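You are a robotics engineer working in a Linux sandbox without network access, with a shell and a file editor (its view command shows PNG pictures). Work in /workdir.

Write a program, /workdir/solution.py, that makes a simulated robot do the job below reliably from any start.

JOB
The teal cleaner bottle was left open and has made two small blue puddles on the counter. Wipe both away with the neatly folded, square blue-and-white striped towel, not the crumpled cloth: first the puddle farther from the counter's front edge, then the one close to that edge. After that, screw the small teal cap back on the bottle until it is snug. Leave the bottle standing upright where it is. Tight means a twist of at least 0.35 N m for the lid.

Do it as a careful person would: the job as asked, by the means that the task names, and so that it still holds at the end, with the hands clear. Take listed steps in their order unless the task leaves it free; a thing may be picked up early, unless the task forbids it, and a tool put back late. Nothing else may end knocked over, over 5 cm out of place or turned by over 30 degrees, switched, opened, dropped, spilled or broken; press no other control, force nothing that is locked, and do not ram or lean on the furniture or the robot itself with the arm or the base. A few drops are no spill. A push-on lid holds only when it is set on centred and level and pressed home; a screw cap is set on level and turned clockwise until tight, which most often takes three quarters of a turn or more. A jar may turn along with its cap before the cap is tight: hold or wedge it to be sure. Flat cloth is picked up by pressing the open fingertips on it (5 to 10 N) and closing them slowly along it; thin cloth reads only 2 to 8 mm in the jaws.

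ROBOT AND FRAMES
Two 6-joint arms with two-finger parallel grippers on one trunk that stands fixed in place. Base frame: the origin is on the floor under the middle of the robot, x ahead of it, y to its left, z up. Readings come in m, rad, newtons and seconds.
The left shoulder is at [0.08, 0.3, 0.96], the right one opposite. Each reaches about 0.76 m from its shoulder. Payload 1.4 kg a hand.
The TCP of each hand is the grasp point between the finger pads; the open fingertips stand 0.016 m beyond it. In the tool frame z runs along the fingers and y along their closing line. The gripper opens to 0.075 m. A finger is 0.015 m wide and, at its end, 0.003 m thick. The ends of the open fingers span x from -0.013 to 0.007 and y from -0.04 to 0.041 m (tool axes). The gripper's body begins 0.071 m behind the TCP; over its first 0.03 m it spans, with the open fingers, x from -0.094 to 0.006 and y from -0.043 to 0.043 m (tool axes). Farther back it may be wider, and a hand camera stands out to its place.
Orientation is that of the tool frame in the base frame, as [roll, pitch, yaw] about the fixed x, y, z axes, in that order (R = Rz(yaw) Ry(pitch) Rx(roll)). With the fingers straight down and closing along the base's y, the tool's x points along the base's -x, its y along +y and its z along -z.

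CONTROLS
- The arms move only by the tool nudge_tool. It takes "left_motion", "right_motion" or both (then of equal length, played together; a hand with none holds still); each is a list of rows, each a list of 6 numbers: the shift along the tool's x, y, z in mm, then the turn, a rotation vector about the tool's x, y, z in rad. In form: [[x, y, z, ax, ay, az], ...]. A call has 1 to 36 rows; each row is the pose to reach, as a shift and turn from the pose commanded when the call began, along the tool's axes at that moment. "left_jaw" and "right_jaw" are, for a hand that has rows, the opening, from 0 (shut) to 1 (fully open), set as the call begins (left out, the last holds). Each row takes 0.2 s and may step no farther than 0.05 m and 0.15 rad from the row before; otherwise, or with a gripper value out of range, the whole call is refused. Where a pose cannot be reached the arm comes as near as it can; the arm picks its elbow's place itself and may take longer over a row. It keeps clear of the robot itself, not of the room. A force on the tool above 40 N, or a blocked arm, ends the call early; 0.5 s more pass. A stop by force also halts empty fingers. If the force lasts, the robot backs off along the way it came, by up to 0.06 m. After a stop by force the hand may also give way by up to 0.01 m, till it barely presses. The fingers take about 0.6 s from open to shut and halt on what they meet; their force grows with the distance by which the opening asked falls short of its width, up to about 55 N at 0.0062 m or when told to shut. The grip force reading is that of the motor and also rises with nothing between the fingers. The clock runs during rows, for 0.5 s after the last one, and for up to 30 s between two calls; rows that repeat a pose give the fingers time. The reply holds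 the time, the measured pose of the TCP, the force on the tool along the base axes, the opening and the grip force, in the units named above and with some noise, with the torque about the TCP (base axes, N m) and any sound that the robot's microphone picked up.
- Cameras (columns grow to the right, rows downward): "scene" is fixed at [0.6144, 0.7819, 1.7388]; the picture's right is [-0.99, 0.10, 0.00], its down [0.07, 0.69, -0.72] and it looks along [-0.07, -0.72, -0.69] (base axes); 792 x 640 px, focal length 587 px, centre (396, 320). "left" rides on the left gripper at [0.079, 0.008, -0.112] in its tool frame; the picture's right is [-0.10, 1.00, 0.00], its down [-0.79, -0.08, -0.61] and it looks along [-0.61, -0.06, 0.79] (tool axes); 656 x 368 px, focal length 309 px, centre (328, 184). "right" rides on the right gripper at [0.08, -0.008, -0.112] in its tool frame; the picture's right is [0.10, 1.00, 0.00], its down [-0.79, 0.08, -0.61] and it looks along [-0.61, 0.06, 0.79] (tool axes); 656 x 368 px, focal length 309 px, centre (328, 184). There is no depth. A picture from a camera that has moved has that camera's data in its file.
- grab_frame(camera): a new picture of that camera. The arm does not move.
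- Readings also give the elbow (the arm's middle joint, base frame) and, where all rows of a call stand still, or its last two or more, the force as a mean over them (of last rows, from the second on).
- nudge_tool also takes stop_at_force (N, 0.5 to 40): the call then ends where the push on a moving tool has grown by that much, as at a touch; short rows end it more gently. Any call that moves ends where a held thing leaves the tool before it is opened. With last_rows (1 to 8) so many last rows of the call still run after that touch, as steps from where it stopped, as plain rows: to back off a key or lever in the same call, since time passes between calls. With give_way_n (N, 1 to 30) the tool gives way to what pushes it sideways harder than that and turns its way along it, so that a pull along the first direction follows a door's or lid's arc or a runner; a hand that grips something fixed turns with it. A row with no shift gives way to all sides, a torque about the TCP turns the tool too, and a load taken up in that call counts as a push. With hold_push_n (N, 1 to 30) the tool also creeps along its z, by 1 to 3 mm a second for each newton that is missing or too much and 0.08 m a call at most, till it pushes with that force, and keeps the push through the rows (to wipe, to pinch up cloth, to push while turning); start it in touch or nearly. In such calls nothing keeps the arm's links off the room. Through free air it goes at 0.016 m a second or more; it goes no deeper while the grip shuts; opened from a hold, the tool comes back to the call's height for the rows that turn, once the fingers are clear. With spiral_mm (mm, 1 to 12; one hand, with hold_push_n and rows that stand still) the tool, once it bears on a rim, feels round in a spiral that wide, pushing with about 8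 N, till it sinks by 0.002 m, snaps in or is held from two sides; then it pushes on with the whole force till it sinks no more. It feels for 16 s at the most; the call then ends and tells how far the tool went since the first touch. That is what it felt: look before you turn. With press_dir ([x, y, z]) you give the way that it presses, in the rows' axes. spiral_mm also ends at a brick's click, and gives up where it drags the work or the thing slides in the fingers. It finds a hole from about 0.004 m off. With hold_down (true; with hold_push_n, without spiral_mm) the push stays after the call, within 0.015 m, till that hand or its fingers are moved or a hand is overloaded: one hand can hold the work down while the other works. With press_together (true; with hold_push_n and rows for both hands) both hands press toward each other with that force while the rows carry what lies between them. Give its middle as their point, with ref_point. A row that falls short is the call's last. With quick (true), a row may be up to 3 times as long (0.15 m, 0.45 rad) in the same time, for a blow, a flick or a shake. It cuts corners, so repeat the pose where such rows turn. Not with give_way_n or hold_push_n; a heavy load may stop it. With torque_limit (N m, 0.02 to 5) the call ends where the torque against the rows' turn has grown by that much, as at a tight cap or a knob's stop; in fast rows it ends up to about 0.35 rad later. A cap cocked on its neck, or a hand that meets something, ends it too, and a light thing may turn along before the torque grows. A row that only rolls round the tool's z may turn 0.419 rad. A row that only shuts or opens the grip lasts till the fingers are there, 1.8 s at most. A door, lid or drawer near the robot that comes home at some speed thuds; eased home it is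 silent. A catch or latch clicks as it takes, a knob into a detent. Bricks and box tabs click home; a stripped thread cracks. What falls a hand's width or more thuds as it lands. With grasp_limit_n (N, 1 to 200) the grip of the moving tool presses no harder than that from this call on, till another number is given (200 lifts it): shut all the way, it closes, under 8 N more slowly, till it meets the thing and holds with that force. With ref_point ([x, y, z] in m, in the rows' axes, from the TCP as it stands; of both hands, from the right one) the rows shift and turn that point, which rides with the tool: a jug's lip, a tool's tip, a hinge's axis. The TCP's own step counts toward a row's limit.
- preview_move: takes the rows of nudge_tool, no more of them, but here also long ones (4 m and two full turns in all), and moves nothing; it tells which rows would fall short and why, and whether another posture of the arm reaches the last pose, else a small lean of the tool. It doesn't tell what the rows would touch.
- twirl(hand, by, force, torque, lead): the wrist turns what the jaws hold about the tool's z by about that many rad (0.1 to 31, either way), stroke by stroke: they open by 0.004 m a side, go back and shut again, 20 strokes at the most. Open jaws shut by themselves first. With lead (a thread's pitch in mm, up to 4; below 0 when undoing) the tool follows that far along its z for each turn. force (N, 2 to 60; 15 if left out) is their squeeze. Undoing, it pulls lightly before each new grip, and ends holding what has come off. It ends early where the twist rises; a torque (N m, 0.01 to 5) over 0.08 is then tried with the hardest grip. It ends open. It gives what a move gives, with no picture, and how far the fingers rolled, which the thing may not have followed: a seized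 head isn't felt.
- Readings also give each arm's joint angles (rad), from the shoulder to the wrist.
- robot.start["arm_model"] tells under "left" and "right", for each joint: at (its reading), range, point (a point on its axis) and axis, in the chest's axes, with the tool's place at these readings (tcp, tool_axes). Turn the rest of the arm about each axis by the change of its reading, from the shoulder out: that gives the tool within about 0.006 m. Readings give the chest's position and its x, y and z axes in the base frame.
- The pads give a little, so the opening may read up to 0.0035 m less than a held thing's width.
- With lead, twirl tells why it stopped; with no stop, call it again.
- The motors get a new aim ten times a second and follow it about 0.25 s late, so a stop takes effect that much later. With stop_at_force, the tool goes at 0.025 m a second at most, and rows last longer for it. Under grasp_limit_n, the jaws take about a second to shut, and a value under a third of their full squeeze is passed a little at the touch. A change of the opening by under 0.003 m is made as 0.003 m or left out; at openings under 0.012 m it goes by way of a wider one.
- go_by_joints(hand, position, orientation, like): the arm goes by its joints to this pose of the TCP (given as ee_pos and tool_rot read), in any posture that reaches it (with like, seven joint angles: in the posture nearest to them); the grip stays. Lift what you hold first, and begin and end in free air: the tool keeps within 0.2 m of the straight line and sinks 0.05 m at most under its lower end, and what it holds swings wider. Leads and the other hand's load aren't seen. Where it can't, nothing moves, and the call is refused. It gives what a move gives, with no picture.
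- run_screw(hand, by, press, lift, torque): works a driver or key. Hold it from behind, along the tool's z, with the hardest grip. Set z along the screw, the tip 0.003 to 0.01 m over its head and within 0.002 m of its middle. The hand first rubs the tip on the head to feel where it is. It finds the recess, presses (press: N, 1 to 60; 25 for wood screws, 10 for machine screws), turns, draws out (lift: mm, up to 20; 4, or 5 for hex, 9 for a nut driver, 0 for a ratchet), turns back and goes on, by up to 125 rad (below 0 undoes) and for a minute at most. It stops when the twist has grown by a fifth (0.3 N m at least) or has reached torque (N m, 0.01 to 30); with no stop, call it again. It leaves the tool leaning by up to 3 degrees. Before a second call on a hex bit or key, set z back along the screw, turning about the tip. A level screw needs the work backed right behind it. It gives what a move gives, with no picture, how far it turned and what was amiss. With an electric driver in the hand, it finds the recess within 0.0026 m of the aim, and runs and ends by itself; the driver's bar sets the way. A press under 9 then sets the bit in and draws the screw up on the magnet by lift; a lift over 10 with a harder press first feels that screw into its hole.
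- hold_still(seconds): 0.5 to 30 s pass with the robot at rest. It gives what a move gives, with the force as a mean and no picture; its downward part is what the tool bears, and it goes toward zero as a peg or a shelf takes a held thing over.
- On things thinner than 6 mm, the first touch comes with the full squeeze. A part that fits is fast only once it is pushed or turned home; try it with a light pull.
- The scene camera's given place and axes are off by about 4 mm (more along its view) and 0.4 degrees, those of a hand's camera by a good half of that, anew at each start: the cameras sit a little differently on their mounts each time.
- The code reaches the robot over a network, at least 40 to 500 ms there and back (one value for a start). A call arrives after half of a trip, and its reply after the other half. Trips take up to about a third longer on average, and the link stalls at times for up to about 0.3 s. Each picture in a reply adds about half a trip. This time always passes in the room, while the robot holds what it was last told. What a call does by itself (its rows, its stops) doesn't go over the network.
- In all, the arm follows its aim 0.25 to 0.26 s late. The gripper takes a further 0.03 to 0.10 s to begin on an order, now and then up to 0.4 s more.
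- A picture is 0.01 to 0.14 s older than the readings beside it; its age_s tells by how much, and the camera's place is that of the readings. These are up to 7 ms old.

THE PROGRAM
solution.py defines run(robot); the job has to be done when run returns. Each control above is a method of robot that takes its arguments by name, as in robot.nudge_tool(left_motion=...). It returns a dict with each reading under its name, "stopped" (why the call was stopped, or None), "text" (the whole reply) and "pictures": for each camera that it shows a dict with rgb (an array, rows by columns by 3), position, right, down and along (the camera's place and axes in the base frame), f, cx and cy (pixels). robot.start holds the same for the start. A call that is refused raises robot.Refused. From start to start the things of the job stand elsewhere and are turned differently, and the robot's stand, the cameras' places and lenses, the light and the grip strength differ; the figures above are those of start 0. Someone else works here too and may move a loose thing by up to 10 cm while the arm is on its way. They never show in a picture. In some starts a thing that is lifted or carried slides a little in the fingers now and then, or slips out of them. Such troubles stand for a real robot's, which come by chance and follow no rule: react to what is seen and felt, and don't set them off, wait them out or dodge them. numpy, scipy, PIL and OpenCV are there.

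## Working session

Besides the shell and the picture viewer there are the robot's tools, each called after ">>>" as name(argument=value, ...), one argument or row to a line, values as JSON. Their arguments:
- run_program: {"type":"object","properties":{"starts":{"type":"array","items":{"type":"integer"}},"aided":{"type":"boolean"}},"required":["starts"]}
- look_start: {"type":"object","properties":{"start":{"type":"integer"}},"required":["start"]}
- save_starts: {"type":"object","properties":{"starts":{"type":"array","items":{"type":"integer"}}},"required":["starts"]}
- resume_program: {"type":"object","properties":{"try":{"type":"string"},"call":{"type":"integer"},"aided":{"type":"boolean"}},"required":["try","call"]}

Start 0 reads:
time: 0.0
left_ee_pos: [0.3968, 0.3002, 0.8853]
left_tool_rot: [3.135, 0.0, 3.132]
left_ft_force: [-0.3, -0.1, -0.1]
left_ft_torque: [0.01, 0.03, -0.01]
left_grip_width: 0.075
left_gripper_force: 0.0
left_joint angles: [0.005, 0.466, 0.0, 1.627, 1.051, 1.578, -0.005]
left_elbow: [0.1991, 0.299, 1.1961]
right_ee_pos: [0.3984, -0.303, 0.8847]
right_tool_rot: [-3.135, 0.005, 3.141]
right_ft_force: [0.1, 0.1, -0.6]
right_ft_torque: [0.0, -0.03, 0.02]
right_grip_width: 0.075
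right_gripper_force: 0.0
right_joint angles: [-0.005, 0.468, 0.0, 1.628, 1.042, 1.578, -0.005]
right_elbow: [0.1987, -0.301, 1.1958]
chest position: [0.0001, -0.0001, 0.9601]
chest axes: [[1.0, 0.0, 0.0], [0.0, 1.0, 0.0], [0.0, 0.0, 1.0]]
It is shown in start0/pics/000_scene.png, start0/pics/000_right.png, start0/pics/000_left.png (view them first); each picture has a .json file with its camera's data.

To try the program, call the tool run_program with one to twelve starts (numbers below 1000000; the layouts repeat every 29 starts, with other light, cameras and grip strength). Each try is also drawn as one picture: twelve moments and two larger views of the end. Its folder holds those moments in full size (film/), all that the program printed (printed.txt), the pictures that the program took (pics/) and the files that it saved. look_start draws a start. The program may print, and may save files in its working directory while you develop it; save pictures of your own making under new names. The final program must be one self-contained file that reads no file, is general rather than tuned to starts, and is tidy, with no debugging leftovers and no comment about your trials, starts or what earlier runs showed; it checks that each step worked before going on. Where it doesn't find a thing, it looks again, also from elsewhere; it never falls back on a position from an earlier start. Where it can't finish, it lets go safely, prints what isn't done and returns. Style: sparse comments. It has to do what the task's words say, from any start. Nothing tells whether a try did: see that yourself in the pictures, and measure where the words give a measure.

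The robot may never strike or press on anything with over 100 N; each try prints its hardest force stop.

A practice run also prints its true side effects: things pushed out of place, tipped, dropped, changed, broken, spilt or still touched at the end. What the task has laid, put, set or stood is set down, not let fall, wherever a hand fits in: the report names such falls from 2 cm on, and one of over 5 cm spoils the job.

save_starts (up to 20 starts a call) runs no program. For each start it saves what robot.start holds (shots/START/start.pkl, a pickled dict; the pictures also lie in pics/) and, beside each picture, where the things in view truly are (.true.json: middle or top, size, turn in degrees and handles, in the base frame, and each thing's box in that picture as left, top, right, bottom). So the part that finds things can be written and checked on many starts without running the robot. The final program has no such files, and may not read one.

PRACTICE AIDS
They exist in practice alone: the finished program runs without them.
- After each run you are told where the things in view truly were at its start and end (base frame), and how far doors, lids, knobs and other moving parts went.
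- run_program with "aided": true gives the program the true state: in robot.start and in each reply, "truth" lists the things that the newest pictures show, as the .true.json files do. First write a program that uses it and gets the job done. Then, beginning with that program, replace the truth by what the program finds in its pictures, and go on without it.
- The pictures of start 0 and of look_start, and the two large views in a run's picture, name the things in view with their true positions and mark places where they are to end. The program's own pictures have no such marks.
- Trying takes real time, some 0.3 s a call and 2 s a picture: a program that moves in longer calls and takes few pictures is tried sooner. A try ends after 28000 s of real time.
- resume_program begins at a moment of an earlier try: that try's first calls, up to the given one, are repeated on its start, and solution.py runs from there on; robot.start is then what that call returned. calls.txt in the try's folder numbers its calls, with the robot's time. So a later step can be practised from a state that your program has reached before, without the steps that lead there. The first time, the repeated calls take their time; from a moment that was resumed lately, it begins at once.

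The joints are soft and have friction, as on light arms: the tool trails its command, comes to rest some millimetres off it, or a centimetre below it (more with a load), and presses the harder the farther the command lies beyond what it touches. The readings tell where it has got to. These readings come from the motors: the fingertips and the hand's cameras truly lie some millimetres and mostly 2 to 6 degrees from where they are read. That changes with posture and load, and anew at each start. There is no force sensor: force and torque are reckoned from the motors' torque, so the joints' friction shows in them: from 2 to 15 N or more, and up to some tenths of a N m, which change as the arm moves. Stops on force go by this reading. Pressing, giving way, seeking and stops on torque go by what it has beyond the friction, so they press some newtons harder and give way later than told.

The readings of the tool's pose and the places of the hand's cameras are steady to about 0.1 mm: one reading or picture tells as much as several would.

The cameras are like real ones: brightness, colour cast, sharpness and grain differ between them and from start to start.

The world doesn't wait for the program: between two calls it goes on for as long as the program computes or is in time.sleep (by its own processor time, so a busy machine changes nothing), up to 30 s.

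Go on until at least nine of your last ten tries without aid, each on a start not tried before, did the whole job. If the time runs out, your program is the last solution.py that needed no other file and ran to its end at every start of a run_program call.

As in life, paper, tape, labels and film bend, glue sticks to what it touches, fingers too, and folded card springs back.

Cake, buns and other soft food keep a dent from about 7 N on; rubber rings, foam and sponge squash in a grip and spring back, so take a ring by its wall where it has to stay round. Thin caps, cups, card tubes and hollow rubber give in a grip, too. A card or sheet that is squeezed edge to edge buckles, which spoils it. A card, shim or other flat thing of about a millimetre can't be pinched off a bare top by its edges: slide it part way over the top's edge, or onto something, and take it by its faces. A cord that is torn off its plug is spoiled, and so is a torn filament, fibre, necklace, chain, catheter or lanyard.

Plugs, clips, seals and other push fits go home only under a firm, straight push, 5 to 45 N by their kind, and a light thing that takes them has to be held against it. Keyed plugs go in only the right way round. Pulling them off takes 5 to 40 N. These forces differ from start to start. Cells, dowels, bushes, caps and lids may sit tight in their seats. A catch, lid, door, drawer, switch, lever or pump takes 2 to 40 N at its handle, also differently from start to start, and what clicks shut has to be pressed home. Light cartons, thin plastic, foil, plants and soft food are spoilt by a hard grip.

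```bash
cd /workdir; ls -laR . | head -50; cat start0/pics/*.json; nproc; free -g; python3 -c "import numpy, scipy, cv2, PIL; print(numpy.__version__, scipy.__version__, cv2.__version__, PIL.__version__)"
```

```text
.:
total 16
drwxr-xr-x  4 agent agent 4096 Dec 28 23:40 .
drwxr-xr-x 22 root  root  4096 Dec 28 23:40 ..
drwxr-xr-x  2 agent agent 4096 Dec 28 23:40 pics
drwxr-xr-x  3 agent agent 4096 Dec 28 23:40 start0

./pics:
total 8
drwxr-xr-x 2 agent agent 4096 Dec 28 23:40 .
drwxr-xr-x 4 agent agent 4096 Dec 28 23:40 ..

./start0:
total 12
drwxr-xr-x 3 agent agent 4096 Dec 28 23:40 .
drwxr-xr-x 4 agent agent 4096 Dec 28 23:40 ..
drwxr-xr-x 2 agent agent 4096 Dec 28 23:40 pics

./start0/pics:
total 1336
drwxr-xr-x 2 agent agent   4096 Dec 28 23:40 .
drwxr-xr-x 3 agent agent   4096 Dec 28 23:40 ..
-rw-r--r-- 1 agent agent    199 Jan  1  1970 000_left.json
-rw-r--r-- 1 agent agent 304307 Jan  1  1970 000_left.png
-rw-r--r-- 1 agent agent    197 Jan  1  1970 000_right.json
-rw-r--r-- 1 agent agent 319803 Jan  1  1970 000_right.png
-rw-r--r-- 1 agent agent    198 Jan  1  1970 000_scene.json
-rw-r--r-- 1 agent agent 714407 Jan  1  1970 000_scene.png
{"position": [0.3175, 0.3078, 0.9971], "right": [0.1085, 0.9941, 0.0072], "down": [0.7868, -0.0902, 0.6106], "along": [0.6076, -0.0606, -0.7919], "f": 309.3, "cx": 328.0, "cy": 184.0, "age_s": 0.023}{"position": [0.3173, -0.31, 0.9968], "right": [-0.0962, 0.9953, -0.0078], "down": [0.784, 0.0806, 0.6155], "along": [0.6133, 0.0531, -0.7881], "f": 309.3, "cx": 328.0, "cy": 184.0, "age_s": 0.019}{"position": [0.6144, 0.7819, 1.7388], "right": [-0.9947, 0.1029, 0.0], "down": [0.0712, 0.6887, -0.7215], "along": [-0.0743, -0.7177, -0.6924], "f": 587.0, "cx": 396.0, "cy": 320.0, "age_s": 0.045}2
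               total        used        free      shared  buff/cache   available
Mem:               3           0           3           0           0           3
Swap:              0           0           0
2.3.5 1.16.1 4.12.0 12.3.0
```

View /workdir/start0/pics/000_scene.png

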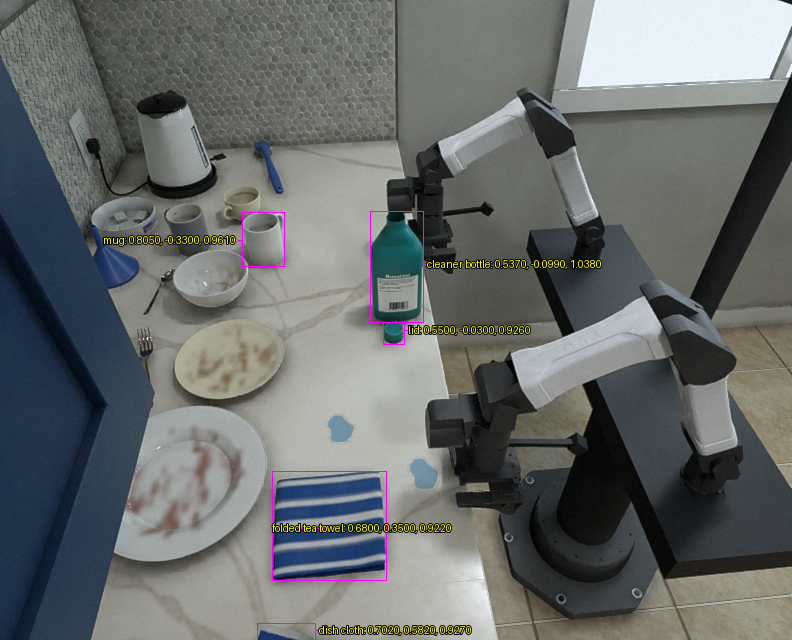

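View /workdir/start0/pics/000_right.png

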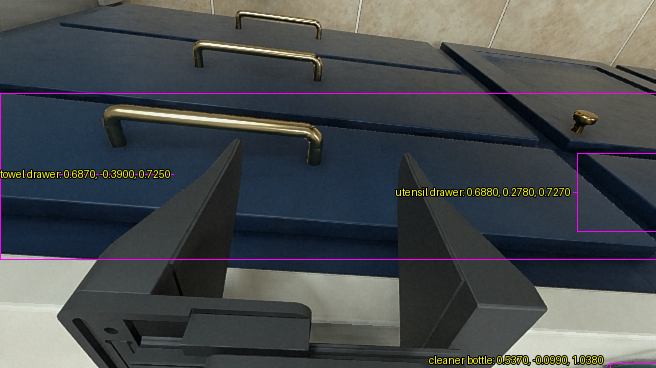

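View /workdir/start0/pics/000_left.png

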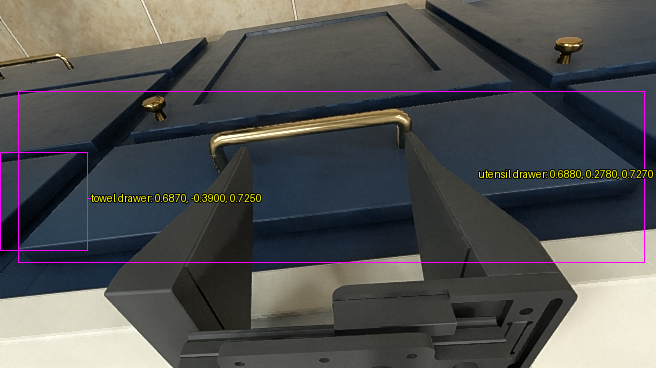

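>>> save_starts(
  starts=[0,1,2,3,4,5,6,7,8,9,10,11,12,13,14,15,16,17,18,19],
)

```text
shots/0: start.pkl, pics/000_scene.true.json, pics/000_right.true.json, pics/000_left.true.json
shots/1: start.pkl, pics/000_scene.true.json, pics/000_right.true.json, pics/000_left.true.json
shots/2: start.pkl, pics/000_scene.true.json, pics/000_right.true.json, pics/000_left.true.json
shots/3: start.pkl, pics/000_scene.true.json, pics/000_right.true.json, pics/000_left.true.json
shots/4: start.pkl, pics/000_scene.true.json, pics/000_right.true.json, pics/000_left.true.json
shots/5: start.pkl, pics/000_scene.true.json, pics/000_right.true.json, pics/000_left.true.json
shots/6: start.pkl, pics/000_scene.true.json, pics/000_right.true.json, pics/000_left.true.json
shots/7: start.pkl, pics/000_scene.true.json, pics/000_right.true.json, pics/000_left.true.json
shots/8: start.pkl, pics/000_scene.true.json, pics/000_right.true.json, pics/000_left.true.json
shots/9: start.pkl, pics/000_scene.true.json, pics/000_right.true.json, pics/000_left.true.json
shots/10: start.pkl, pics/000_scene.true.json, pics/000_right.true.json, pics/000_left.true.json
shots/11: start.pkl, pics/000_scene.true.json, pics/000_right.true.json, pics/000_left.true.json
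shots/12: start.pkl, pics/000_scene.true.json, pics/000_right.true.json, pics/000_left.true.json
shots/13: start.pkl, pics/000_scene.true.json, pics/000_right.true.json, pics/000_left.true.json
shots/14: start.pkl, pics/000_scene.true.json, pics/000_right.true.json, pics/000_left.true.json
shots/15: start.pkl, pics/000_scene.true.json, pics/000_right.true.json, pics/000_left.true.json
shots/16: start.pkl, pics/000_scene.true.json, pics/000_right.true.json, pics/000_left.true.json
shots/17: start.pkl, pics/000_scene.true.json, pics/000_right.true.json, pics/000_left.true.json
shots/18: start.pkl, pics/000_scene.true.json, pics/000_right.true.json, pics/000_left.true.json
shots/19: start.pkl, pics/000_scene.true.json, pics/000_right.true.json, pics/000_left.true.json
```

```bash
cd /workdir; ls shots/0 shots/0/pics; cat shots/0/pics/000_scene.true.json; python3 -c "
import pickle,pprint
d=pickle.load(open('shots/0/start.pkl','rb'))
for k,v in d.items():
    if k=='pictures':
        for c,p in v.items(): print(c,{a:(b if a!='rgb' else b.shape) for a,b in p.items()})
    else: print(k); pprint.pprint(v,width=200)
"
```

```text
shots/0:
pics
start.pkl

shots/0/pics:
000_left.json
000_left.png
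000_left.true.json
000_right.json
000_right.png
000_right.true.json
000_scene.json
000_scene.png
000_scene.true.json
{"time_s": 0.0, "things": [{"name": "folded tea towel", "centre": [0.68, 0.35, 0.922], "size": [0.158, 0.164, 0.017], "yaw": -90.0, "tilt": 0, "foot_top_z": [0.913, 0.931], "box": [272, 471, 386, 580]}, {"name": "cleaner bottle", "centre": [0.537, -0.099, 1.038], "size": [0.1, 0.062, 0.248], "yaw": 0.0, "tilt": 0, "foot_top_z": [0.914, 1.162], "box": [370, 211, 423, 322]}, {"name": "lid", "centre": [0.55, -0.03, 0.926], "size": [0.04, 0.04, 0.024], "yaw": -90.0, "tilt": 0, "foot_top_z": [0.914, 0.938], "box": [383, 322, 404, 344]}, {"name": "utensil drawer", "centre": [0.688, 0.278, 0.727], "handles": [[0.449, 0.278, 0.748]], "moves": "slides", "axis": [-1.0, 0.0, 0.0], "now": 0.0, "shut_open": [0.0, 0.42]}, {"name": "towel drawer", "centre": [0.687, -0.39, 0.725], "handles": [[0.449, -0.39, 0.748]], "moves": "slides", "axis": [-1.0, 0.0, 0.0], "now": 0.0, "shut_open": [0.0, 0.42]}, {"name": "dish cloth", "centre": [0.702, 0.582, 0.927], "corners": [[0.769, 0.48, 0.915], [0.778, 0.689, 0.915], [0.611, 0.615, 0.936], [0.728, 0.496, 0.919]], "top_z": 0.97, "own_corners": [[0.622, 0.619, 0.915], [0.635, 0.56, 0.916], [0.769, 0.48, 0.915], [0.778, 0.689, 0.915]], "lies_open": 0.53, "box": [257, 623, 315, 640]}, {"name": "mug", "centre": [0.805, -0.33, 0.961], "size": [0.116, 0.078, 0.095], "yaw": -120.0, "tilt": 0, "foot_top_z": [0.914, 1.009], "handles": [[0.778, -0.376, 0.969]], "box": [242, 212, 284, 266]}]}stopped
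None
text
('time: 0.0\n'
 'left_ee_pos: [0.3968, 0.3002, 0.8853]\n'
 'left_tool_rot: [3.135, 0.0, 3.132]\n'
 'left_ft_force: [-0.3, -0.1, -0.1]\n'
 'left_ft_torque: [0.01, 0.03, -0.01]\n'
 'left_grip_width: 0.075\n'
 'left_gripper_force: 0.0\n'
 'left_joint angles: [0.005, 0.466, 0.0, 1.627, 1.051, 1.578, -0.005]\n'
 'left_elbow: [0.1991, 0.299, 1.1961]\n'
 'right_ee_pos: [0.3984, -0.303, 0.8847]\n'
 'right_tool_rot: [-3.135, 0.005, 3.141]\n'
 'right_ft_force: [0.1, 0.1, -0.6]\n'
 'right_ft_torque: [0.0, -0.03, 0.02]\n'
 'right_grip_width: 0.075\n'
 'right_gripper_force: 0.0\n'
 'right_joint angles: [-0.005, 0.468, 0.0, 1.628, 1.042, 1.578, -0.005]\n'
 'right_elbow: [0.1987, -0.301, 1.1958]\n'
 'chest position: [0.0001, -0.0001, 0.9601]\n'
 'chest axes: [[1.0, 0.0, 0.0], [0.0, 1.0, 0.0], [0.0, 0.0, 1.0]]')
time
0.0
left_ee_pos
[0.3968, 0.3002, 0.8853]
left_tool_rot
[3.135, 0.0, 3.132]
left_ft_force
[-0.3, -0.1, -0.1]
left_ft_torque
[0.01, 0.03, -0.01]
left_grip_width
0.075
left_gripper_force
0.0
left_joint angles
[0.005, 0.466, 0.0, 1.627, 1.051, 1.578, -0.005]
left_elbow
[0.1991, 0.299, 1.1961]
right_ee_pos
[0.3984, -0.303, 0.8847]
right_tool_rot
[-3.135, 0.005, 3.141]
right_ft_force
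[0.1, 0.1, -0.6]
right_ft_torque
[0.0, -0.03, 0.02]
right_grip_width
0.075
right_gripper_force
0.0
right_joint angles
[-0.005, 0.468, 0.0, 1.628, 1.042, 1.578, -0.005]
right_elbow
[0.1987, -0.301, 1.1958]
chest position
[0.0001, -0.0001, 0.9601]
chest axes
[[1.0, 0.0, 0.0], [0.0, 1.0, 0.0], [0.0, 0.0, 1.0]]
scene {'position': array([0.6144, 0.7819, 1.7388]), 'right': array([-0.9947,  0.1029,  0.    ]), 'down': array([ 0.0712,  0.6887, -0.7215]), 'along': array([-0.0743, -0.7177, -0.6924]), 'f': 587.0, 'cx': 396.0, 'cy': 320.0, 'age_s': 0.045, 'rgb': (640, 792, 3)}
right {'position': array([ 0.3173, -0.31  ,  0.9968]), 'right': array([-0.0962,  0.9953, -0.0078]), 'down': array([0.784 , 0.0806, 0.6155]), 'along': array([ 0.6133,  0.0531, -0.7881]), 'f': 309.3, 'cx': 328.0, 'cy': 184.0, 'age_s': 0.019, 'rgb': (368, 656, 3)}
left {'position': array([0.3175, 0.3078, 0.9971]), 'right': array([0.1085, 0.9941, 0.0072]), 'down': array([ 0.7868, -0.0902,  0.6106]), 'along': array([ 0.6076, -0.0606, -0.7919]), 'f': 309.3, 'cx': 328.0, 'cy': 184.0, 'age_s': 0.023, 'rgb': (368, 656, 3)}
arm_model
{'left': {'at': [0.00471, 0.46618, 0.0, 1.62647, 1.04982, 1.57865, -0.00524],
          'axis': [[0.0, 0.0, -1.0], [0.0046, 1.0, 0.0], [0.0, 0.0, 0.0], [0.0046, 1.0, 0.0], [0.0046, 1.0, 0.0], [1.0, -0.0046, -0.0008], [0.0007, -0.0078, 1.0]],
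          'point': [[0.06, 0.3, -0.0409], [0.08, 0.2999, 0.0], [0.08, 0.2999, 0.0], [0.1986, 0.2993, 0.2358], [0.441, 0.2982, 0.1658], [0.4804, 0.2981, 0.0917], [0.4409, 0.2985, 0.0565]],
          'range': [[-2.58309, 3.01942], [-1.53589, 2.05949], [0.0, 0.0], [0.03491, 3.05433], [-1.53589, 1.53589], [0.03491, 3.10669], [-2.05949, 2.05949]],
          'slides': [False, False, False, False, False, False, False],
          'tcp': [0.3968, 0.3, -0.0745],
          'tool_axes': [[-1.0, 0.0098, 0.0008], [0.0098, 0.9999, 0.0078], [-0.0007, 0.0078, -1.0]]},
 'right': {'at': [-0.00454, 0.46705, 0.0, 1.62769, 1.04144, 1.57778, -0.00454],
           'axis': [[0.0, 0.0, 1.0], [0.0045, 1.0, 0.0], [0.0, 0.0, 0.0], [0.0045, 1.0, 0.0], [0.0045, 1.0, 0.0], [-1.0, 0.0045, -0.0055], [0.0054, -0.0071, -1.0]],
           'point': [[0.06, -0.3, -0.0409], [0.08, -0.3001, 0.0], [0.08, -0.3001, 0.0], [0.1988, -0.3006, 0.2357], [0.441, -0.3017, 0.1651], [0.4809, -0.3019, 0.0913], [0.4416, -0.302, 0.0558]],
           'range': [[-2.58309, 3.01942], [-1.53589, 2.05949], [0.0, 0.0], [0.03491, 3.05433], [-1.53589, 1.53589], [0.03491, 3.10669], [-2.05949, 2.05949]],
           'slides': [False, False, False, False, False, False, False],
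           'tcp': [0.3983, -0.3029, -0.0754],
           'tool_axes': [[-1.0, 0.0, -0.0054], [0.0, 1.0, -0.0071], [0.0054, -0.0071, -1.0]]}}
```

>>> save_starts(
  starts=[20,21,22,23,24,25,26,27,28,29,30,31,32,33,34,35,36,37,38,39],
)

```text
shots/20: start.pkl, pics/000_scene.true.json, pics/000_right.true.json, pics/000_left.true.json
shots/21: start.pkl, pics/000_scene.true.json, pics/000_right.true.json, pics/000_left.true.json
shots/22: start.pkl, pics/000_scene.true.json, pics/000_right.true.json, pics/000_left.true.json
shots/23: start.pkl, pics/000_scene.true.json, pics/000_right.true.json, pics/000_left.true.json
shots/24: start.pkl, pics/000_scene.true.json, pics/000_right.true.json, pics/000_left.true.json
shots/25: start.pkl, pics/000_scene.true.json, pics/000_right.true.json, pics/000_left.true.json
shots/26: start.pkl, pics/000_scene.true.json, pics/000_right.true.json, pics/000_left.true.json
shots/27: start.pkl, pics/000_scene.true.json, pics/000_right.true.json, pics/000_left.true.json
shots/28: start.pkl, pics/000_scene.true.json, pics/000_right.true.json, pics/000_left.true.json
shots/29: start.pkl, pics/000_scene.true.json, pics/000_right.true.json, pics/000_left.true.json
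shots/30: start.pkl, pics/000_scene.true.json, pics/000_right.true.json, pics/000_left.true.json
shots/31: start.pkl, pics/000_scene.true.json, pics/000_right.true.json, pics/000_left.true.json
shots/32: start.pkl, pics/000_scene.true.json, pics/000_right.true.json, pics/000_left.true.json
shots/33: start.pkl, pics/000_scene.true.json, pics/000_right.true.json, pics/000_left.true.json
shots/34: start.pkl, pics/000_scene.true.json, pics/000_right.true.json, pics/000_left.true.json
shots/35: start.pkl, pics/000_scene.true.json, pics/000_right.true.json, pics/000_left.true.json
shots/36: start.pkl, pics/000_scene.true.json, pics/000_right.true.json, pics/000_left.true.json
shots/37: start.pkl, pics/000_scene.true.json, pics/000_right.true.json, pics/000_left.true.json
shots/38: start.pkl, pics/000_scene.true.json, pics/000_right.true.json, pics/000_left.true.json
shots/39: start.pkl, pics/000_scene.true.json, pics/000_right.true.json, pics/000_left.true.json
```

```bash
cd /workdir; mkdir -p dev; cat > dev/mont.py <<'E'
import pickle,sys,numpy as np,cv2
from PIL import Image
def mont(ims,n,scale=1.0):
    ims=[cv2.resize(i,None,fx=scale,fy=scale,interpolation=cv2.INTER_AREA) for i in ims]
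    h=max(i.shape[0] for i in ims);w=max(i.shape[1] for i in ims)
    R=(len(ims)+n-1)//n
    o=np.zeros((R*h,n*w,3),np.uint8)
    for k,i in enumerate(ims): o[k//n*h:k//n*h+i.shape[0],k%n*w:k%n*w+i.shape[1]]=i
    return o
if __name__=='__main__':
    for a in range(0,30,6):
        ims=[]
        for s in range(a,a+6):
            d=pickle.load(open(f'shots/{s}/start.pkl','rb'))
            im=d['pictures']['scene']['rgb'].copy()
            cv2.putText(im,str(s),(10,30),0,1,(255,0,0),2)
            ims.append(im)
        Image.fromarray(mont(ims,3,0.8)).save(f'dev/m{a}.png')
E
python3 dev/mont.py
python3 - <<'E'
import json,pickle
for s in range(40):
    t=json.load(open(f'/workdir/shots/{s}/pics/000_scene.true.json'))['things']
    d=pickle.load(open(f'/workdir/shots/{s}/start.pkl','rb'))
    p=d['pictures']['scene']
    print(s,p['position'],p['f'],d['left_ee_pos'],d['chest position'])
    for x in t:
        if 'drawer' in x['name']: continue
        print('    ',x['name'],x['centre'],x.get('size'),x.get('yaw'),x.get('foot_top_z'))
E
```

```text
0 [0.6144 0.7819 1.7388] 587.0 [0.3968, 0.3002, 0.8853] [0.0001, -0.0001, 0.9601]
     folded tea towel [0.68, 0.35, 0.922] [0.158, 0.164, 0.017] -90.0 [0.913, 0.931]
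     cleaner bottle [0.537, -0.099, 1.038] [0.1, 0.062, 0.248] 0.0 [0.914, 1.162]
     lid [0.55, -0.03, 0.926] [0.04, 0.04, 0.024] -90.0 [0.914, 0.938]
     dish cloth [0.702, 0.582, 0.927] None None None
     mug [0.805, -0.33, 0.961] [0.116, 0.078, 0.095] -120.0 [0.914, 1.009]
1 [ 0.1516 -0.6308  1.6133] 660.5 [0.3996, 0.3013, 0.8861] [-0.0, 0.0, 0.9597]
     folded tea towel [0.68, 0.35, 0.922] [0.158, 0.164, 0.017] -90.0 [0.913, 0.931]
     cleaner bottle [0.644, -0.222, 1.038] [0.1, 0.062, 0.248] 52.0 [0.914, 1.162]
     lid [0.55, -0.03, 0.926] [0.04, 0.04, 0.024] -90.0 [0.914, 0.938]
     dish cloth [0.702, 0.582, 0.927] None None None
     mug [0.805, -0.33, 0.961] [0.116, 0.078, 0.095] -120.0 [0.914, 1.009]
2 [ 0.2455 -0.5179  1.8004] 657.3 [0.398, 0.3017, 0.8863] [0.0002, 0.0, 0.9599]
     folded tea towel [0.68, 0.3, 0.922] [0.158, 0.164, 0.017] -90.0 [0.913, 0.931]
     cleaner bottle [0.543, -0.16, 1.038] [0.1, 0.062, 0.248] -169.0 [0.914, 1.162]
     lid [0.55, -0.08, 0.926] [0.04, 0.04, 0.024] -90.0 [0.914, 0.938]
     dish cloth [0.702, 0.532, 0.927] None None None
     mug [0.805, -0.38, 0.961] [0.116, 0.078, 0.095] -120.0 [0.914, 1.009]
3 [ 0.3078 -0.781   1.7279] 879.2 [0.3085, 0.3008, 1.0331] [-0.0, -0.0, 0.9601]
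     folded tea towel [0.53, 0.25, 0.922] [0.158, 0.164, 0.017] -90.0 [0.913, 0.931]
     cleaner bottle [0.532, -0.206, 1.038] [0.1, 0.062, 0.248] -30.0 [0.914, 1.162]
     dish cloth [0.552, 0.482, 0.927] None None None
     lid [0.4, -0.13, 0.926] [0.04, 0.04, 0.024] -90.0 [0.914, 0.938]
4 [ 0.0501 -0.6617  1.764 ] 663.3 [0.3068, 0.2987, 1.0328] [0.0001, -0.0001, 0.9598]
     folded tea towel [0.53, 0.25, 0.922] [0.158, 0.164, 0.017] -90.0 [0.913, 0.931]
     cleaner bottle [0.617, -0.27, 1.038] [0.1, 0.062, 0.248] 69.0 [0.914, 1.162]
     dish cloth [0.552, 0.482, 0.927] None None None
     lid [0.4, -0.13, 0.926] [0.04, 0.04, 0.024] -90.0 [0.914, 0.938]
     mug [0.655, -0.43, 0.961] [0.116, 0.078, 0.095] -120.0 [0.914, 1.009]
5 [1.1315 0.0482 1.8276] 719.9 [0.3977, 0.3007, 0.8852] [0.0, -0.0001, 0.9599]
     folded tea towel [0.68, 0.3, 0.922] [0.158, 0.164, 0.017] -90.0 [0.913, 0.931]
     cleaner bottle [0.564, -0.193, 1.038] [0.1, 0.062, 0.248] 2.0 [0.914, 1.162]
     lid [0.55, -0.08, 0.926] [0.04, 0.04, 0.024] -90.0 [0.914, 0.938]
     dish cloth [0.702, 0.532, 0.927] None None None
     mug [0.805, -0.38, 0.961] [0.116, 0.078, 0.095] -120.0 [0.914, 1.009]
6 [ 0.0607 -0.5762  1.6061] 638.6 [0.3968, 0.2978, 0.8852] [-0.0001, -0.0001, 0.96]
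     folded tea towel [0.68, 0.3, 0.922] [0.158, 0.164, 0.017] -90.0 [0.913, 0.931]
     cleaner bottle [0.694, -0.213, 1.038] [0.1, 0.062, 0.248] 54.0 [0.914, 1.162]
     lid [0.55, -0.08, 0.926] [0.04, 0.04, 0.024] -90.0 [0.914, 0.938]
     dish cloth [0.702, 0.532, 0.927] None None None
     mug [0.805, -0.38, 0.961] [0.116, 0.078, 0.095] -120.0 [0.914, 1.009]
7 [ 0.5236 -0.7473  1.659 ] 852.6 [0.3969, 0.3029, 0.8857] [-0.0001, 0.0, 0.9599]
     folded tea towel [0.68, 0.3, 0.922] [0.158, 0.164, 0.017] -90.0 [0.913, 0.931]
     cleaner bottle [0.557, -0.335, 1.038] [0.1, 0.062, 0.248] -9.0 [0.914, 1.162]
     lid [0.55, -0.08, 0.926] [0.04, 0.04, 0.024] -90.0 [0.914, 0.938]
     dish cloth [0.702, 0.532, 0.927] None None None
8 [ 0.0618 -0.7382  1.6965] 692.2 [0.3058, 0.3003, 1.0334] [0.0001, 0.0001, 0.9602]
     folded tea towel [0.53, 0.25, 0.922] [0.158, 0.164, 0.017] -90.0 [0.913, 0.931]
     cleaner bottle [0.558, -0.273, 1.038] [0.1, 0.062, 0.248] -18.0 [0.914, 1.162]
     dish cloth [0.552, 0.482, 0.927] None None None
     lid [0.4, -0.13, 0.926] [0.04, 0.04, 0.024] -90.0 [0.914, 0.938]
     mug [0.655, -0.43, 0.961] [0.116, 0.078, 0.095] -120.0 [0.914, 1.009]
9 [ 0.6667 -0.5707  1.8037] 879.2 [0.3986, 0.301, 0.8862] [-0.0, -0.0001, 0.96]
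     folded tea towel [0.68, 0.35, 0.922] [0.158, 0.164, 0.017] -90.0 [0.913, 0.931]
     cleaner bottle [0.673, -0.148, 1.038] [0.1, 0.062, 0.248] 121.0 [0.914, 1.162]
     lid [0.55, -0.03, 0.926] [0.04, 0.04, 0.024] -90.0 [0.914, 0.938]
     dish cloth [0.702, 0.582, 0.927] None None None
10 [ 0.8487 -0.4861  1.8177] 879.2 [0.3971, 0.301, 0.8854] [-0.0001, -0.0, 0.9601]
     folded tea towel [0.68, 0.35, 0.922] [0.158, 0.164, 0.017] -90.0 [0.913, 0.931]
     cleaner bottle [0.631, -0.084, 1.038] [0.1, 0.062, 0.248] -66.0 [0.914, 1.162]
     lid [0.55, -0.03, 0.926] [0.04, 0.04, 0.024] -90.0 [0.914, 0.938]
     dish cloth [0.702, 0.582, 0.927] None None None
11 [ 0.0938 -0.4687  1.8075] 676.0 [0.3972, 0.3007, 0.8845] [0.0, -0.0001, 0.96]
     folded tea towel [0.68, 0.25, 0.922] [0.158, 0.164, 0.017] -90.0 [0.913, 0.931]
     cleaner bottle [0.551, -0.368, 1.038] [0.1, 0.062, 0.248] -114.0 [0.914, 1.162]
     lid [0.55, -0.13, 0.926] [0.04, 0.04, 0.024] -90.0 [0.914, 0.938]
     dish cloth [0.702, 0.482, 0.927] None None None
12 [ 1.0462 -0.5077  1.6389] 780.0 [0.3968, 0.2991, 0.8857] [0.0, 0.0001, 0.96]
     folded tea towel [0.68, 0.3, 0.922] [0.158, 0.164, 0.017] -90.0 [0.913, 0.931]
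     cleaner bottle [0.627, -0.282, 1.038] [0.1, 0.062, 0.248] 148.0 [0.914, 1.162]
     lid [0.55, -0.08, 0.926] [0.04, 0.04, 0.024] -90.0 [0.914, 0.938]
     dish cloth [0.702, 0.532, 0.927] None None None
13 [0.2562 0.75   1.7187] 621.0 [0.3985, 0.3003, 0.8849] [0.0001, 0.0002, 0.9599]
     folded tea towel [0.73, 0.35, 0.922] [0.158, 0.164, 0.017] -90.0 [0.913, 0.931]
     cleaner bottle [0.66, -0.236, 1.038] [0.1, 0.062, 0.248] -20.0 [0.914, 1.162]
     lid [0.6, -0.03, 0.926] [0.04, 0.04, 0.024] -90.0 [0.914, 0.938]
14 [ 0.6209 -0.7056  1.7081] 879.2 [0.3967, 0.303, 0.8853] [0.0, 0.0001, 0.96]
     folded tea towel [0.68, 0.3, 0.922] [0.158, 0.164, 0.017] -90.0 [0.913, 0.931]
     cleaner bottle [0.533, -0.304, 1.038] [0.1, 0.062, 0.248] -158.0 [0.914, 1.162]
     lid [0.55, -0.08, 0.926] [0.04, 0.04, 0.024] -90.0 [0.914, 0.938]
     dish cloth [0.702, 0.532, 0.927] None None None
15 [ 0.2317 -0.5725  1.7358] 663.9 [0.3988, 0.2991, 0.8856] [0.0001, -0.0, 0.9602]
     folded tea towel [0.68, 0.3, 0.922] [0.158, 0.164, 0.017] -90.0 [0.913, 0.931]
     cleaner bottle [0.541, -0.172, 1.038] [0.1, 0.062, 0.248] -138.0 [0.914, 1.162]
     lid [0.55, -0.08, 0.926] [0.04, 0.04, 0.024] -90.0 [0.914, 0.938]
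     dish cloth [0.702, 0.532, 0.927] None None None
     mug [0.805, -0.38, 0.961] [0.116, 0.078, 0.095] -120.0 [0.914, 1.009]
16 [0.961  0.1201 1.8583] 727.7 [0.3053, 0.3029, 1.0331] [-0.0001, 0.0001, 0.96]
     folded tea towel [0.53, 0.25, 0.922] [0.158, 0.164, 0.017] -90.0 [0.913, 0.931]
     cleaner bottle [0.527, -0.268, 1.038] [0.1, 0.062, 0.248] 54.0 [0.914, 1.162]
     dish cloth [0.552, 0.482, 0.927] None None None
     lid [0.4, -0.13, 0.926] [0.04, 0.04, 0.024] -90.0 [0.914, 0.938]
     mug [0.655, -0.43, 0.961] [0.116, 0.078, 0.095] -120.0 [0.914, 1.009]
17 [0.2677 0.541  1.8198] 615.0 [0.3939, 0.2982, 0.892] [0.0, 0.0001, 0.96]
     folded tea towel [0.68, 0.25, 0.922] [0.158, 0.164, 0.017] -90.0 [0.913, 0.931]
     cleaner bottle [0.679, -0.218, 1.038] [0.1, 0.062, 0.248] -143.0 [0.914, 1.162]
     lid [0.55, -0.13, 0.926] [0.04, 0.04, 0.024] -90.0 [0.914, 0.938]
     dish cloth [0.702, 0.482, 0.927] None None None
     mug [0.805, -0.43, 0.961] [0.116, 0.078, 0.095] -120.0 [0.914, 1.009]
18 [ 0.6435 -0.6724  1.6895] 879.2 [0.397, 0.3, 0.8855] [-0.0001, 0.0001, 0.96]
     folded tea towel [0.68, 0.3, 0.922] [0.158, 0.164, 0.017] -90.0 [0.913, 0.931]
     cleaner bottle [0.606, -0.223, 1.038] [0.1, 0.062, 0.248] -103.0 [0.914, 1.162]
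     lid [0.55, -0.08, 0.926] [0.04, 0.04, 0.024] -90.0 [0.914, 0.938]
     dish cloth [0.702, 0.532, 0.927] None None None
19 [0.6535 0.8264 1.5962] 593.3 [0.3935, 0.2999, 0.8902] [0.0001, 0.0001, 0.9599]
     folded tea towel [0.68, 0.3, 0.922] [0.158, 0.164, 0.017] -90.0 [0.913, 0.931]
     cleaner bottle [0.55, -0.199, 1.038] [0.1, 0.062, 0.248] -82.0 [0.914, 1.162]
     lid [0.55, -0.08, 0.926] [0.04, 0.04, 0.024] -90.0 [0.914, 0.938]
     dish cloth [0.702, 0.532, 0.927] None None None
     mug [0.805, -0.38, 0.961] [0.116, 0.078, 0.095] -120.0 [0.914, 1.009]
20 [0.628  0.5484 1.862 ] 612.6 [0.3969, 0.3017, 0.8855] [0.0, -0.0, 0.9601]
     folded tea towel [0.68, 0.2, 0.922] [0.158, 0.164, 0.017] -90.0 [0.913, 0.931]
     cleaner bottle [0.587, -0.272, 1.038] [0.1, 0.062, 0.248] 175.0 [0.914, 1.162]
     lid [0.55, -0.18, 0.926] [0.04, 0.04, 0.024] -90.0 [0.914, 0.938]
21 [ 0.0829 -0.6188  1.6298] 723.1 [0.3973, 0.2994, 0.8852] [-0.0001, 0.0001, 0.96]
     folded tea towel [0.68, 0.3, 0.922] [0.158, 0.164, 0.017] -90.0 [0.913, 0.931]
     cleaner bottle [0.624, -0.337, 1.038] [0.1, 0.062, 0.248] 128.0 [0.914, 1.162]
     lid [0.55, -0.08, 0.926] [0.04, 0.04, 0.024] -90.0 [0.914, 0.938]
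     dish cloth [0.702, 0.532, 0.927] None None None
     mug [0.805, -0.38, 0.961] [0.116, 0.078, 0.095] -120.0 [0.914, 1.009]
22 [ 0.3365 -0.7062  1.6223] 701.5 [0.3962, 0.3016, 0.885] [0.0001, 0.0, 0.96]
     folded tea towel [0.68, 0.25, 0.922] [0.158, 0.164, 0.017] -90.0 [0.913, 0.931]
     cleaner bottle [0.638, -0.28, 1.038] [0.1, 0.062, 0.248] -82.0 [0.914, 1.162]
     lid [0.55, -0.13, 0.926] [0.04, 0.04, 0.024] -90.0 [0.914, 0.938]
     dish cloth [0.702, 0.482, 0.927] None None None
     mug [0.805, -0.43, 0.961] [0.116, 0.078, 0.095] -120.0 [0.914, 1.009]
23 [ 0.7967 -0.4395  1.862 ] 862.3 [0.3961, 0.3027, 0.8873] [0.0, -0.0002, 0.9602]
     folded tea towel [0.68, 0.3, 0.922] [0.158, 0.164, 0.017] -90.0 [0.913, 0.931]
     cleaner bottle [0.588, -0.193, 1.038] [0.1, 0.062, 0.248] 100.0 [0.914, 1.162]
     lid [0.55, -0.08, 0.926] [0.04, 0.04, 0.024] -90.0 [0.914, 0.938]
     dish cloth [0.702, 0.532, 0.927] None None None
24 [ 0.3429 -0.6413  1.71  ] 879.2 [0.3975, 0.3015, 0.8878] [-0.0001, 0.0, 0.9601]
     folded tea towel [0.68, 0.3, 0.922] [0.158, 0.164, 0.017] -90.0 [0.913, 0.931]
     cleaner bottle [0.615, -0.218, 1.038] [0.1, 0.062, 0.248] -173.0 [0.914, 1.162]
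     lid [0.55, -0.08, 0.926] [0.04, 0.04, 0.024] -90.0 [0.914, 0.938]
     dish cloth [0.702, 0.532, 0.927] None None None
     mug [0.805, -0.38, 0.961] [0.116, 0.078, 0.095] -120.0 [0.914, 1.009]
25 [ 0.7946 -0.4753  1.8823] 786.8 [0.3971, 0.2994, 0.8855] [0.0001, 0.0001, 0.96]
     folded tea towel [0.68, 0.3, 0.922] [0.158, 0.164, 0.017] -90.0 [0.913, 0.931]
     cleaner bottle [0.532, -0.243, 1.038] [0.1, 0.062, 0.248] -114.0 [0.914, 1.162]
     lid [0.55, -0.08, 0.926] [0.04, 0.04, 0.024] -90.0 [0.914, 0.938]
     dish cloth [0.702, 0.532, 0.927] None None None
26 [ 0.2372 -0.6513  1.6484] 675.3 [0.3979, 0.3015, 0.8857] [-0.0002, -0.0001, 0.9599]
     folded tea towel [0.68, 0.3, 0.922] [0.158, 0.164, 0.017] -90.0 [0.913, 0.931]
     cleaner bottle [0.646, -0.204, 1.038] [0.1, 0.062, 0.248] -61.0 [0.914, 1.162]
     lid [0.55, -0.08, 0.926] [0.04, 0.04, 0.024] -90.0 [0.914, 0.938]
     dish cloth [0.702, 0.532, 0.927] None None None
     mug [0.805, -0.38, 0.961] [0.116, 0.078, 0.095] -120.0 [0.914, 1.009]
27 [ 0.133  -0.5143  1.7392] 680.6 [0.3976, 0.3009, 0.8862] [-0.0, 0.0, 0.96]
     folded tea towel [0.68, 0.3, 0.922] [0.158, 0.164, 0.017] -90.0 [0.913, 0.931]
     cleaner bottle [0.648, -0.251, 1.038] [0.1, 0.062, 0.248] 69.0 [0.914, 1.162]
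     lid [0.55, -0.08, 0.926] [0.04, 0.04, 0.024] -90.0 [0.914, 0.938]
     dish cloth [0.702, 0.532, 0.927] None None None
     mug [0.805, -0.38, 0.961] [0.116, 0.078, 0.095] -120.0 [0.914, 1.009]
28 [ 0.1479 -0.5022  1.7629] 650.6 [0.399, 0.2975, 0.8854] [0.0001, -0.0001, 0.96]
     folded tea towel [0.68, 0.35, 0.922] [0.158, 0.164, 0.017] -90.0 [0.913, 0.931]
     cleaner bottle [0.644, -0.054, 1.038] [0.1, 0.062, 0.248] -94.0 [0.914, 1.162]
     lid [0.55, -0.03, 0.926] [0.04, 0.04, 0.024] -90.0 [0.914, 0.938]
     dish cloth [0.702, 0.582, 0.927] None None None
     mug [0.805, -0.33, 0.961] [0.116, 0.078, 0.095] -120.0 [0.914, 1.009]
29 [ 0.2132 -0.4255  1.8633] 637.1 [0.3966, 0.3002, 0.8854] [-0.0001, 0.0003, 0.9601]
     folded tea towel [0.68, 0.35, 0.922] [0.158, 0.164, 0.017] -90.0 [0.913, 0.931]
     cleaner bottle [0.537, -0.099, 1.038] [0.1, 0.062, 0.248] 0.0 [0.914, 1.162]
     lid [0.55, -0.03, 0.926] [0.04, 0.04, 0.024] -90.0 [0.914, 0.938]
     dish cloth [0.702, 0.582, 0.927] None None None
     mug [0.805, -0.33, 0.961] [0.116, 0.078, 0.095] -120.0 [0.914, 1.009]
30 [1.1127 0.1508 1.8644] 715.9 [0.3994, 0.3003, 0.8852] [0.0, 0.0002, 0.96]
     folded tea towel [0.68, 0.35, 0.922] [0.158, 0.164, 0.017] -90.0 [0.913, 0.931]
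     cleaner bottle [0.644, -0.222, 1.038] [0.1, 0.062, 0.248] 52.0 [0.914, 1.162]
     lid [0.55, -0.03, 0.926] [0.04, 0.04, 0.024] -90.0 [0.914, 0.938]
     dish cloth [0.702, 0.582, 0.927] None None None
     mug [0.805, -0.33, 0.961] [0.116, 0.078, 0.095] -120.0 [0.914, 1.009]
31 [ 0.9075 -0.6808  2.1039] 879.2 [0.3978, 0.2969, 0.8864] [-0.0001, -0.0002, 0.9601]
     folded tea towel [0.68, 0.3, 0.922] [0.158, 0.164, 0.017] -90.0 [0.913, 0.931]
     cleaner bottle [0.543, -0.16, 1.038] [0.1, 0.062, 0.248] -169.0 [0.914, 1.162]
     lid [0.55, -0.08, 0.926] [0.04, 0.04, 0.024] -90.0 [0.914, 0.938]
     dish cloth [0.702, 0.532, 0.927] None None None
32 [ 0.1539 -0.585   1.8841] 879.2 [0.3087, 0.2997, 1.0331] [-0.0001, 0.0001, 0.96]
     folded tea towel [0.53, 0.25, 0.922] [0.158, 0.164, 0.017] -90.0 [0.913, 0.931]
     cleaner bottle [0.532, -0.206, 1.038] [0.1, 0.062, 0.248] -30.0 [0.914, 1.162]
     dish cloth [0.552, 0.482, 0.927] None None None
     lid [0.4, -0.13, 0.926] [0.04, 0.04, 0.024] -90.0 [0.914, 0.938]
     mug [0.655, -0.43, 0.961] [0.116, 0.078, 0.095] -120.0 [0.914, 1.009]
33 [ 0.9546 -0.0035  1.8944] 829.9 [0.3065, 0.2986, 1.0331] [0.0, 0.0001, 0.9601]
     folded tea towel [0.53, 0.25, 0.922] [0.158, 0.164, 0.017] -90.0 [0.913, 0.931]
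     cleaner bottle [0.617, -0.27, 1.038] [0.1, 0.062, 0.248] 69.0 [0.914, 1.162]
     dish cloth [0.552, 0.482, 0.927] None None None
     lid [0.4, -0.13, 0.926] [0.04, 0.04, 0.024] -90.0 [0.914, 0.938]
     mug [0.655, -0.43, 0.961] [0.116, 0.078, 0.095] -120.0 [0.914, 1.009]
34 [ 0.6247 -0.5246  1.8463] 879.2 [0.3977, 0.3009, 0.8852] [0.0001, 0.0, 0.9601]
     folded tea towel [0.68, 0.3, 0.922] [0.158, 0.164, 0.017] -90.0 [0.913, 0.931]
     cleaner bottle [0.564, -0.193, 1.038] [0.1, 0.062, 0.248] 2.0 [0.914, 1.162]
     lid [0.55, -0.08, 0.926] [0.04, 0.04, 0.024] -90.0 [0.914, 0.938]
     dish cloth [0.702, 0.532, 0.927] None None None
35 [ 0.7906 -0.6181  1.7044] 879.2 [0.3968, 0.2983, 0.8853] [-0.0, -0.0001, 0.96]
     folded tea towel [0.68, 0.3, 0.922] [0.158, 0.164, 0.017] -90.0 [0.913, 0.931]
     cleaner bottle [0.694, -0.213, 1.038] [0.1, 0.062, 0.248] 54.0 [0.914, 1.162]
     lid [0.55, -0.08, 0.926] [0.04, 0.04, 0.024] -90.0 [0.914, 0.938]
     dish cloth [0.702, 0.532, 0.927] None None None
36 [ 0.1632 -0.5841  1.7397] 646.8 [0.3969, 0.3011, 0.8852] [-0.0001, -0.0001, 0.96]
     folded tea towel [0.68, 0.3, 0.922] [0.158, 0.164, 0.017] -90.0 [0.913, 0.931]
     cleaner bottle [0.557, -0.335, 1.038] [0.1, 0.062, 0.248] -9.0 [0.914, 1.162]
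     lid [0.55, -0.08, 0.926] [0.04, 0.04, 0.024] -90.0 [0.914, 0.938]
     dish cloth [0.702, 0.532, 0.927] None None None
37 [ 0.3669 -0.727   1.799 ] 879.2 [0.3059, 0.2982, 1.0334] [-0.0, -0.0, 0.9602]
     folded tea towel [0.53, 0.25, 0.922] [0.158, 0.164, 0.017] -90.0 [0.913, 0.931]
     cleaner bottle [0.558, -0.273, 1.038] [0.1, 0.062, 0.248] -18.0 [0.914, 1.162]
     dish cloth [0.552, 0.482, 0.927] None None None
     lid [0.4, -0.13, 0.926] [0.04, 0.04, 0.024] -90.0 [0.914, 0.938]
38 [ 0.8802 -0.3387  1.9037] 857.8 [0.3984, 0.3002, 0.8864] [-0.0002, -0.0001, 0.9601]
     folded tea towel [0.68, 0.35, 0.922] [0.158, 0.164, 0.017] -90.0 [0.913, 0.931]
     cleaner bottle [0.673, -0.148, 1.038] [0.1, 0.062, 0.248] 121.0 [0.914, 1.162]
     lid [0.55, -0.03, 0.926] [0.04, 0.04, 0.024] -90.0 [0.914, 0.938]
     dish cloth [0.702, 0.582, 0.927] None None None
39 [0.114  0.7306 1.6487] 664.3 [0.3969, 0.2996, 0.8853] [0.0, 0.0001, 0.96]
     folded tea towel [0.68, 0.35, 0.922] [0.158, 0.164, 0.017] -90.0 [0.913, 0.931]
     cleaner bottle [0.631, -0.084, 1.038] [0.1, 0.062, 0.248] -66.0 [0.914, 1.162]
     lid [0.55, -0.03, 0.926] [0.04, 0.04, 0.024] -90.0 [0.914, 0.938]
     dish cloth [0.702, 0.582, 0.927] None None None
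     mug [0.805, -0.33, 0.961] [0.116, 0.078, 0.095] -120.0 [0.914, 1.009]
```

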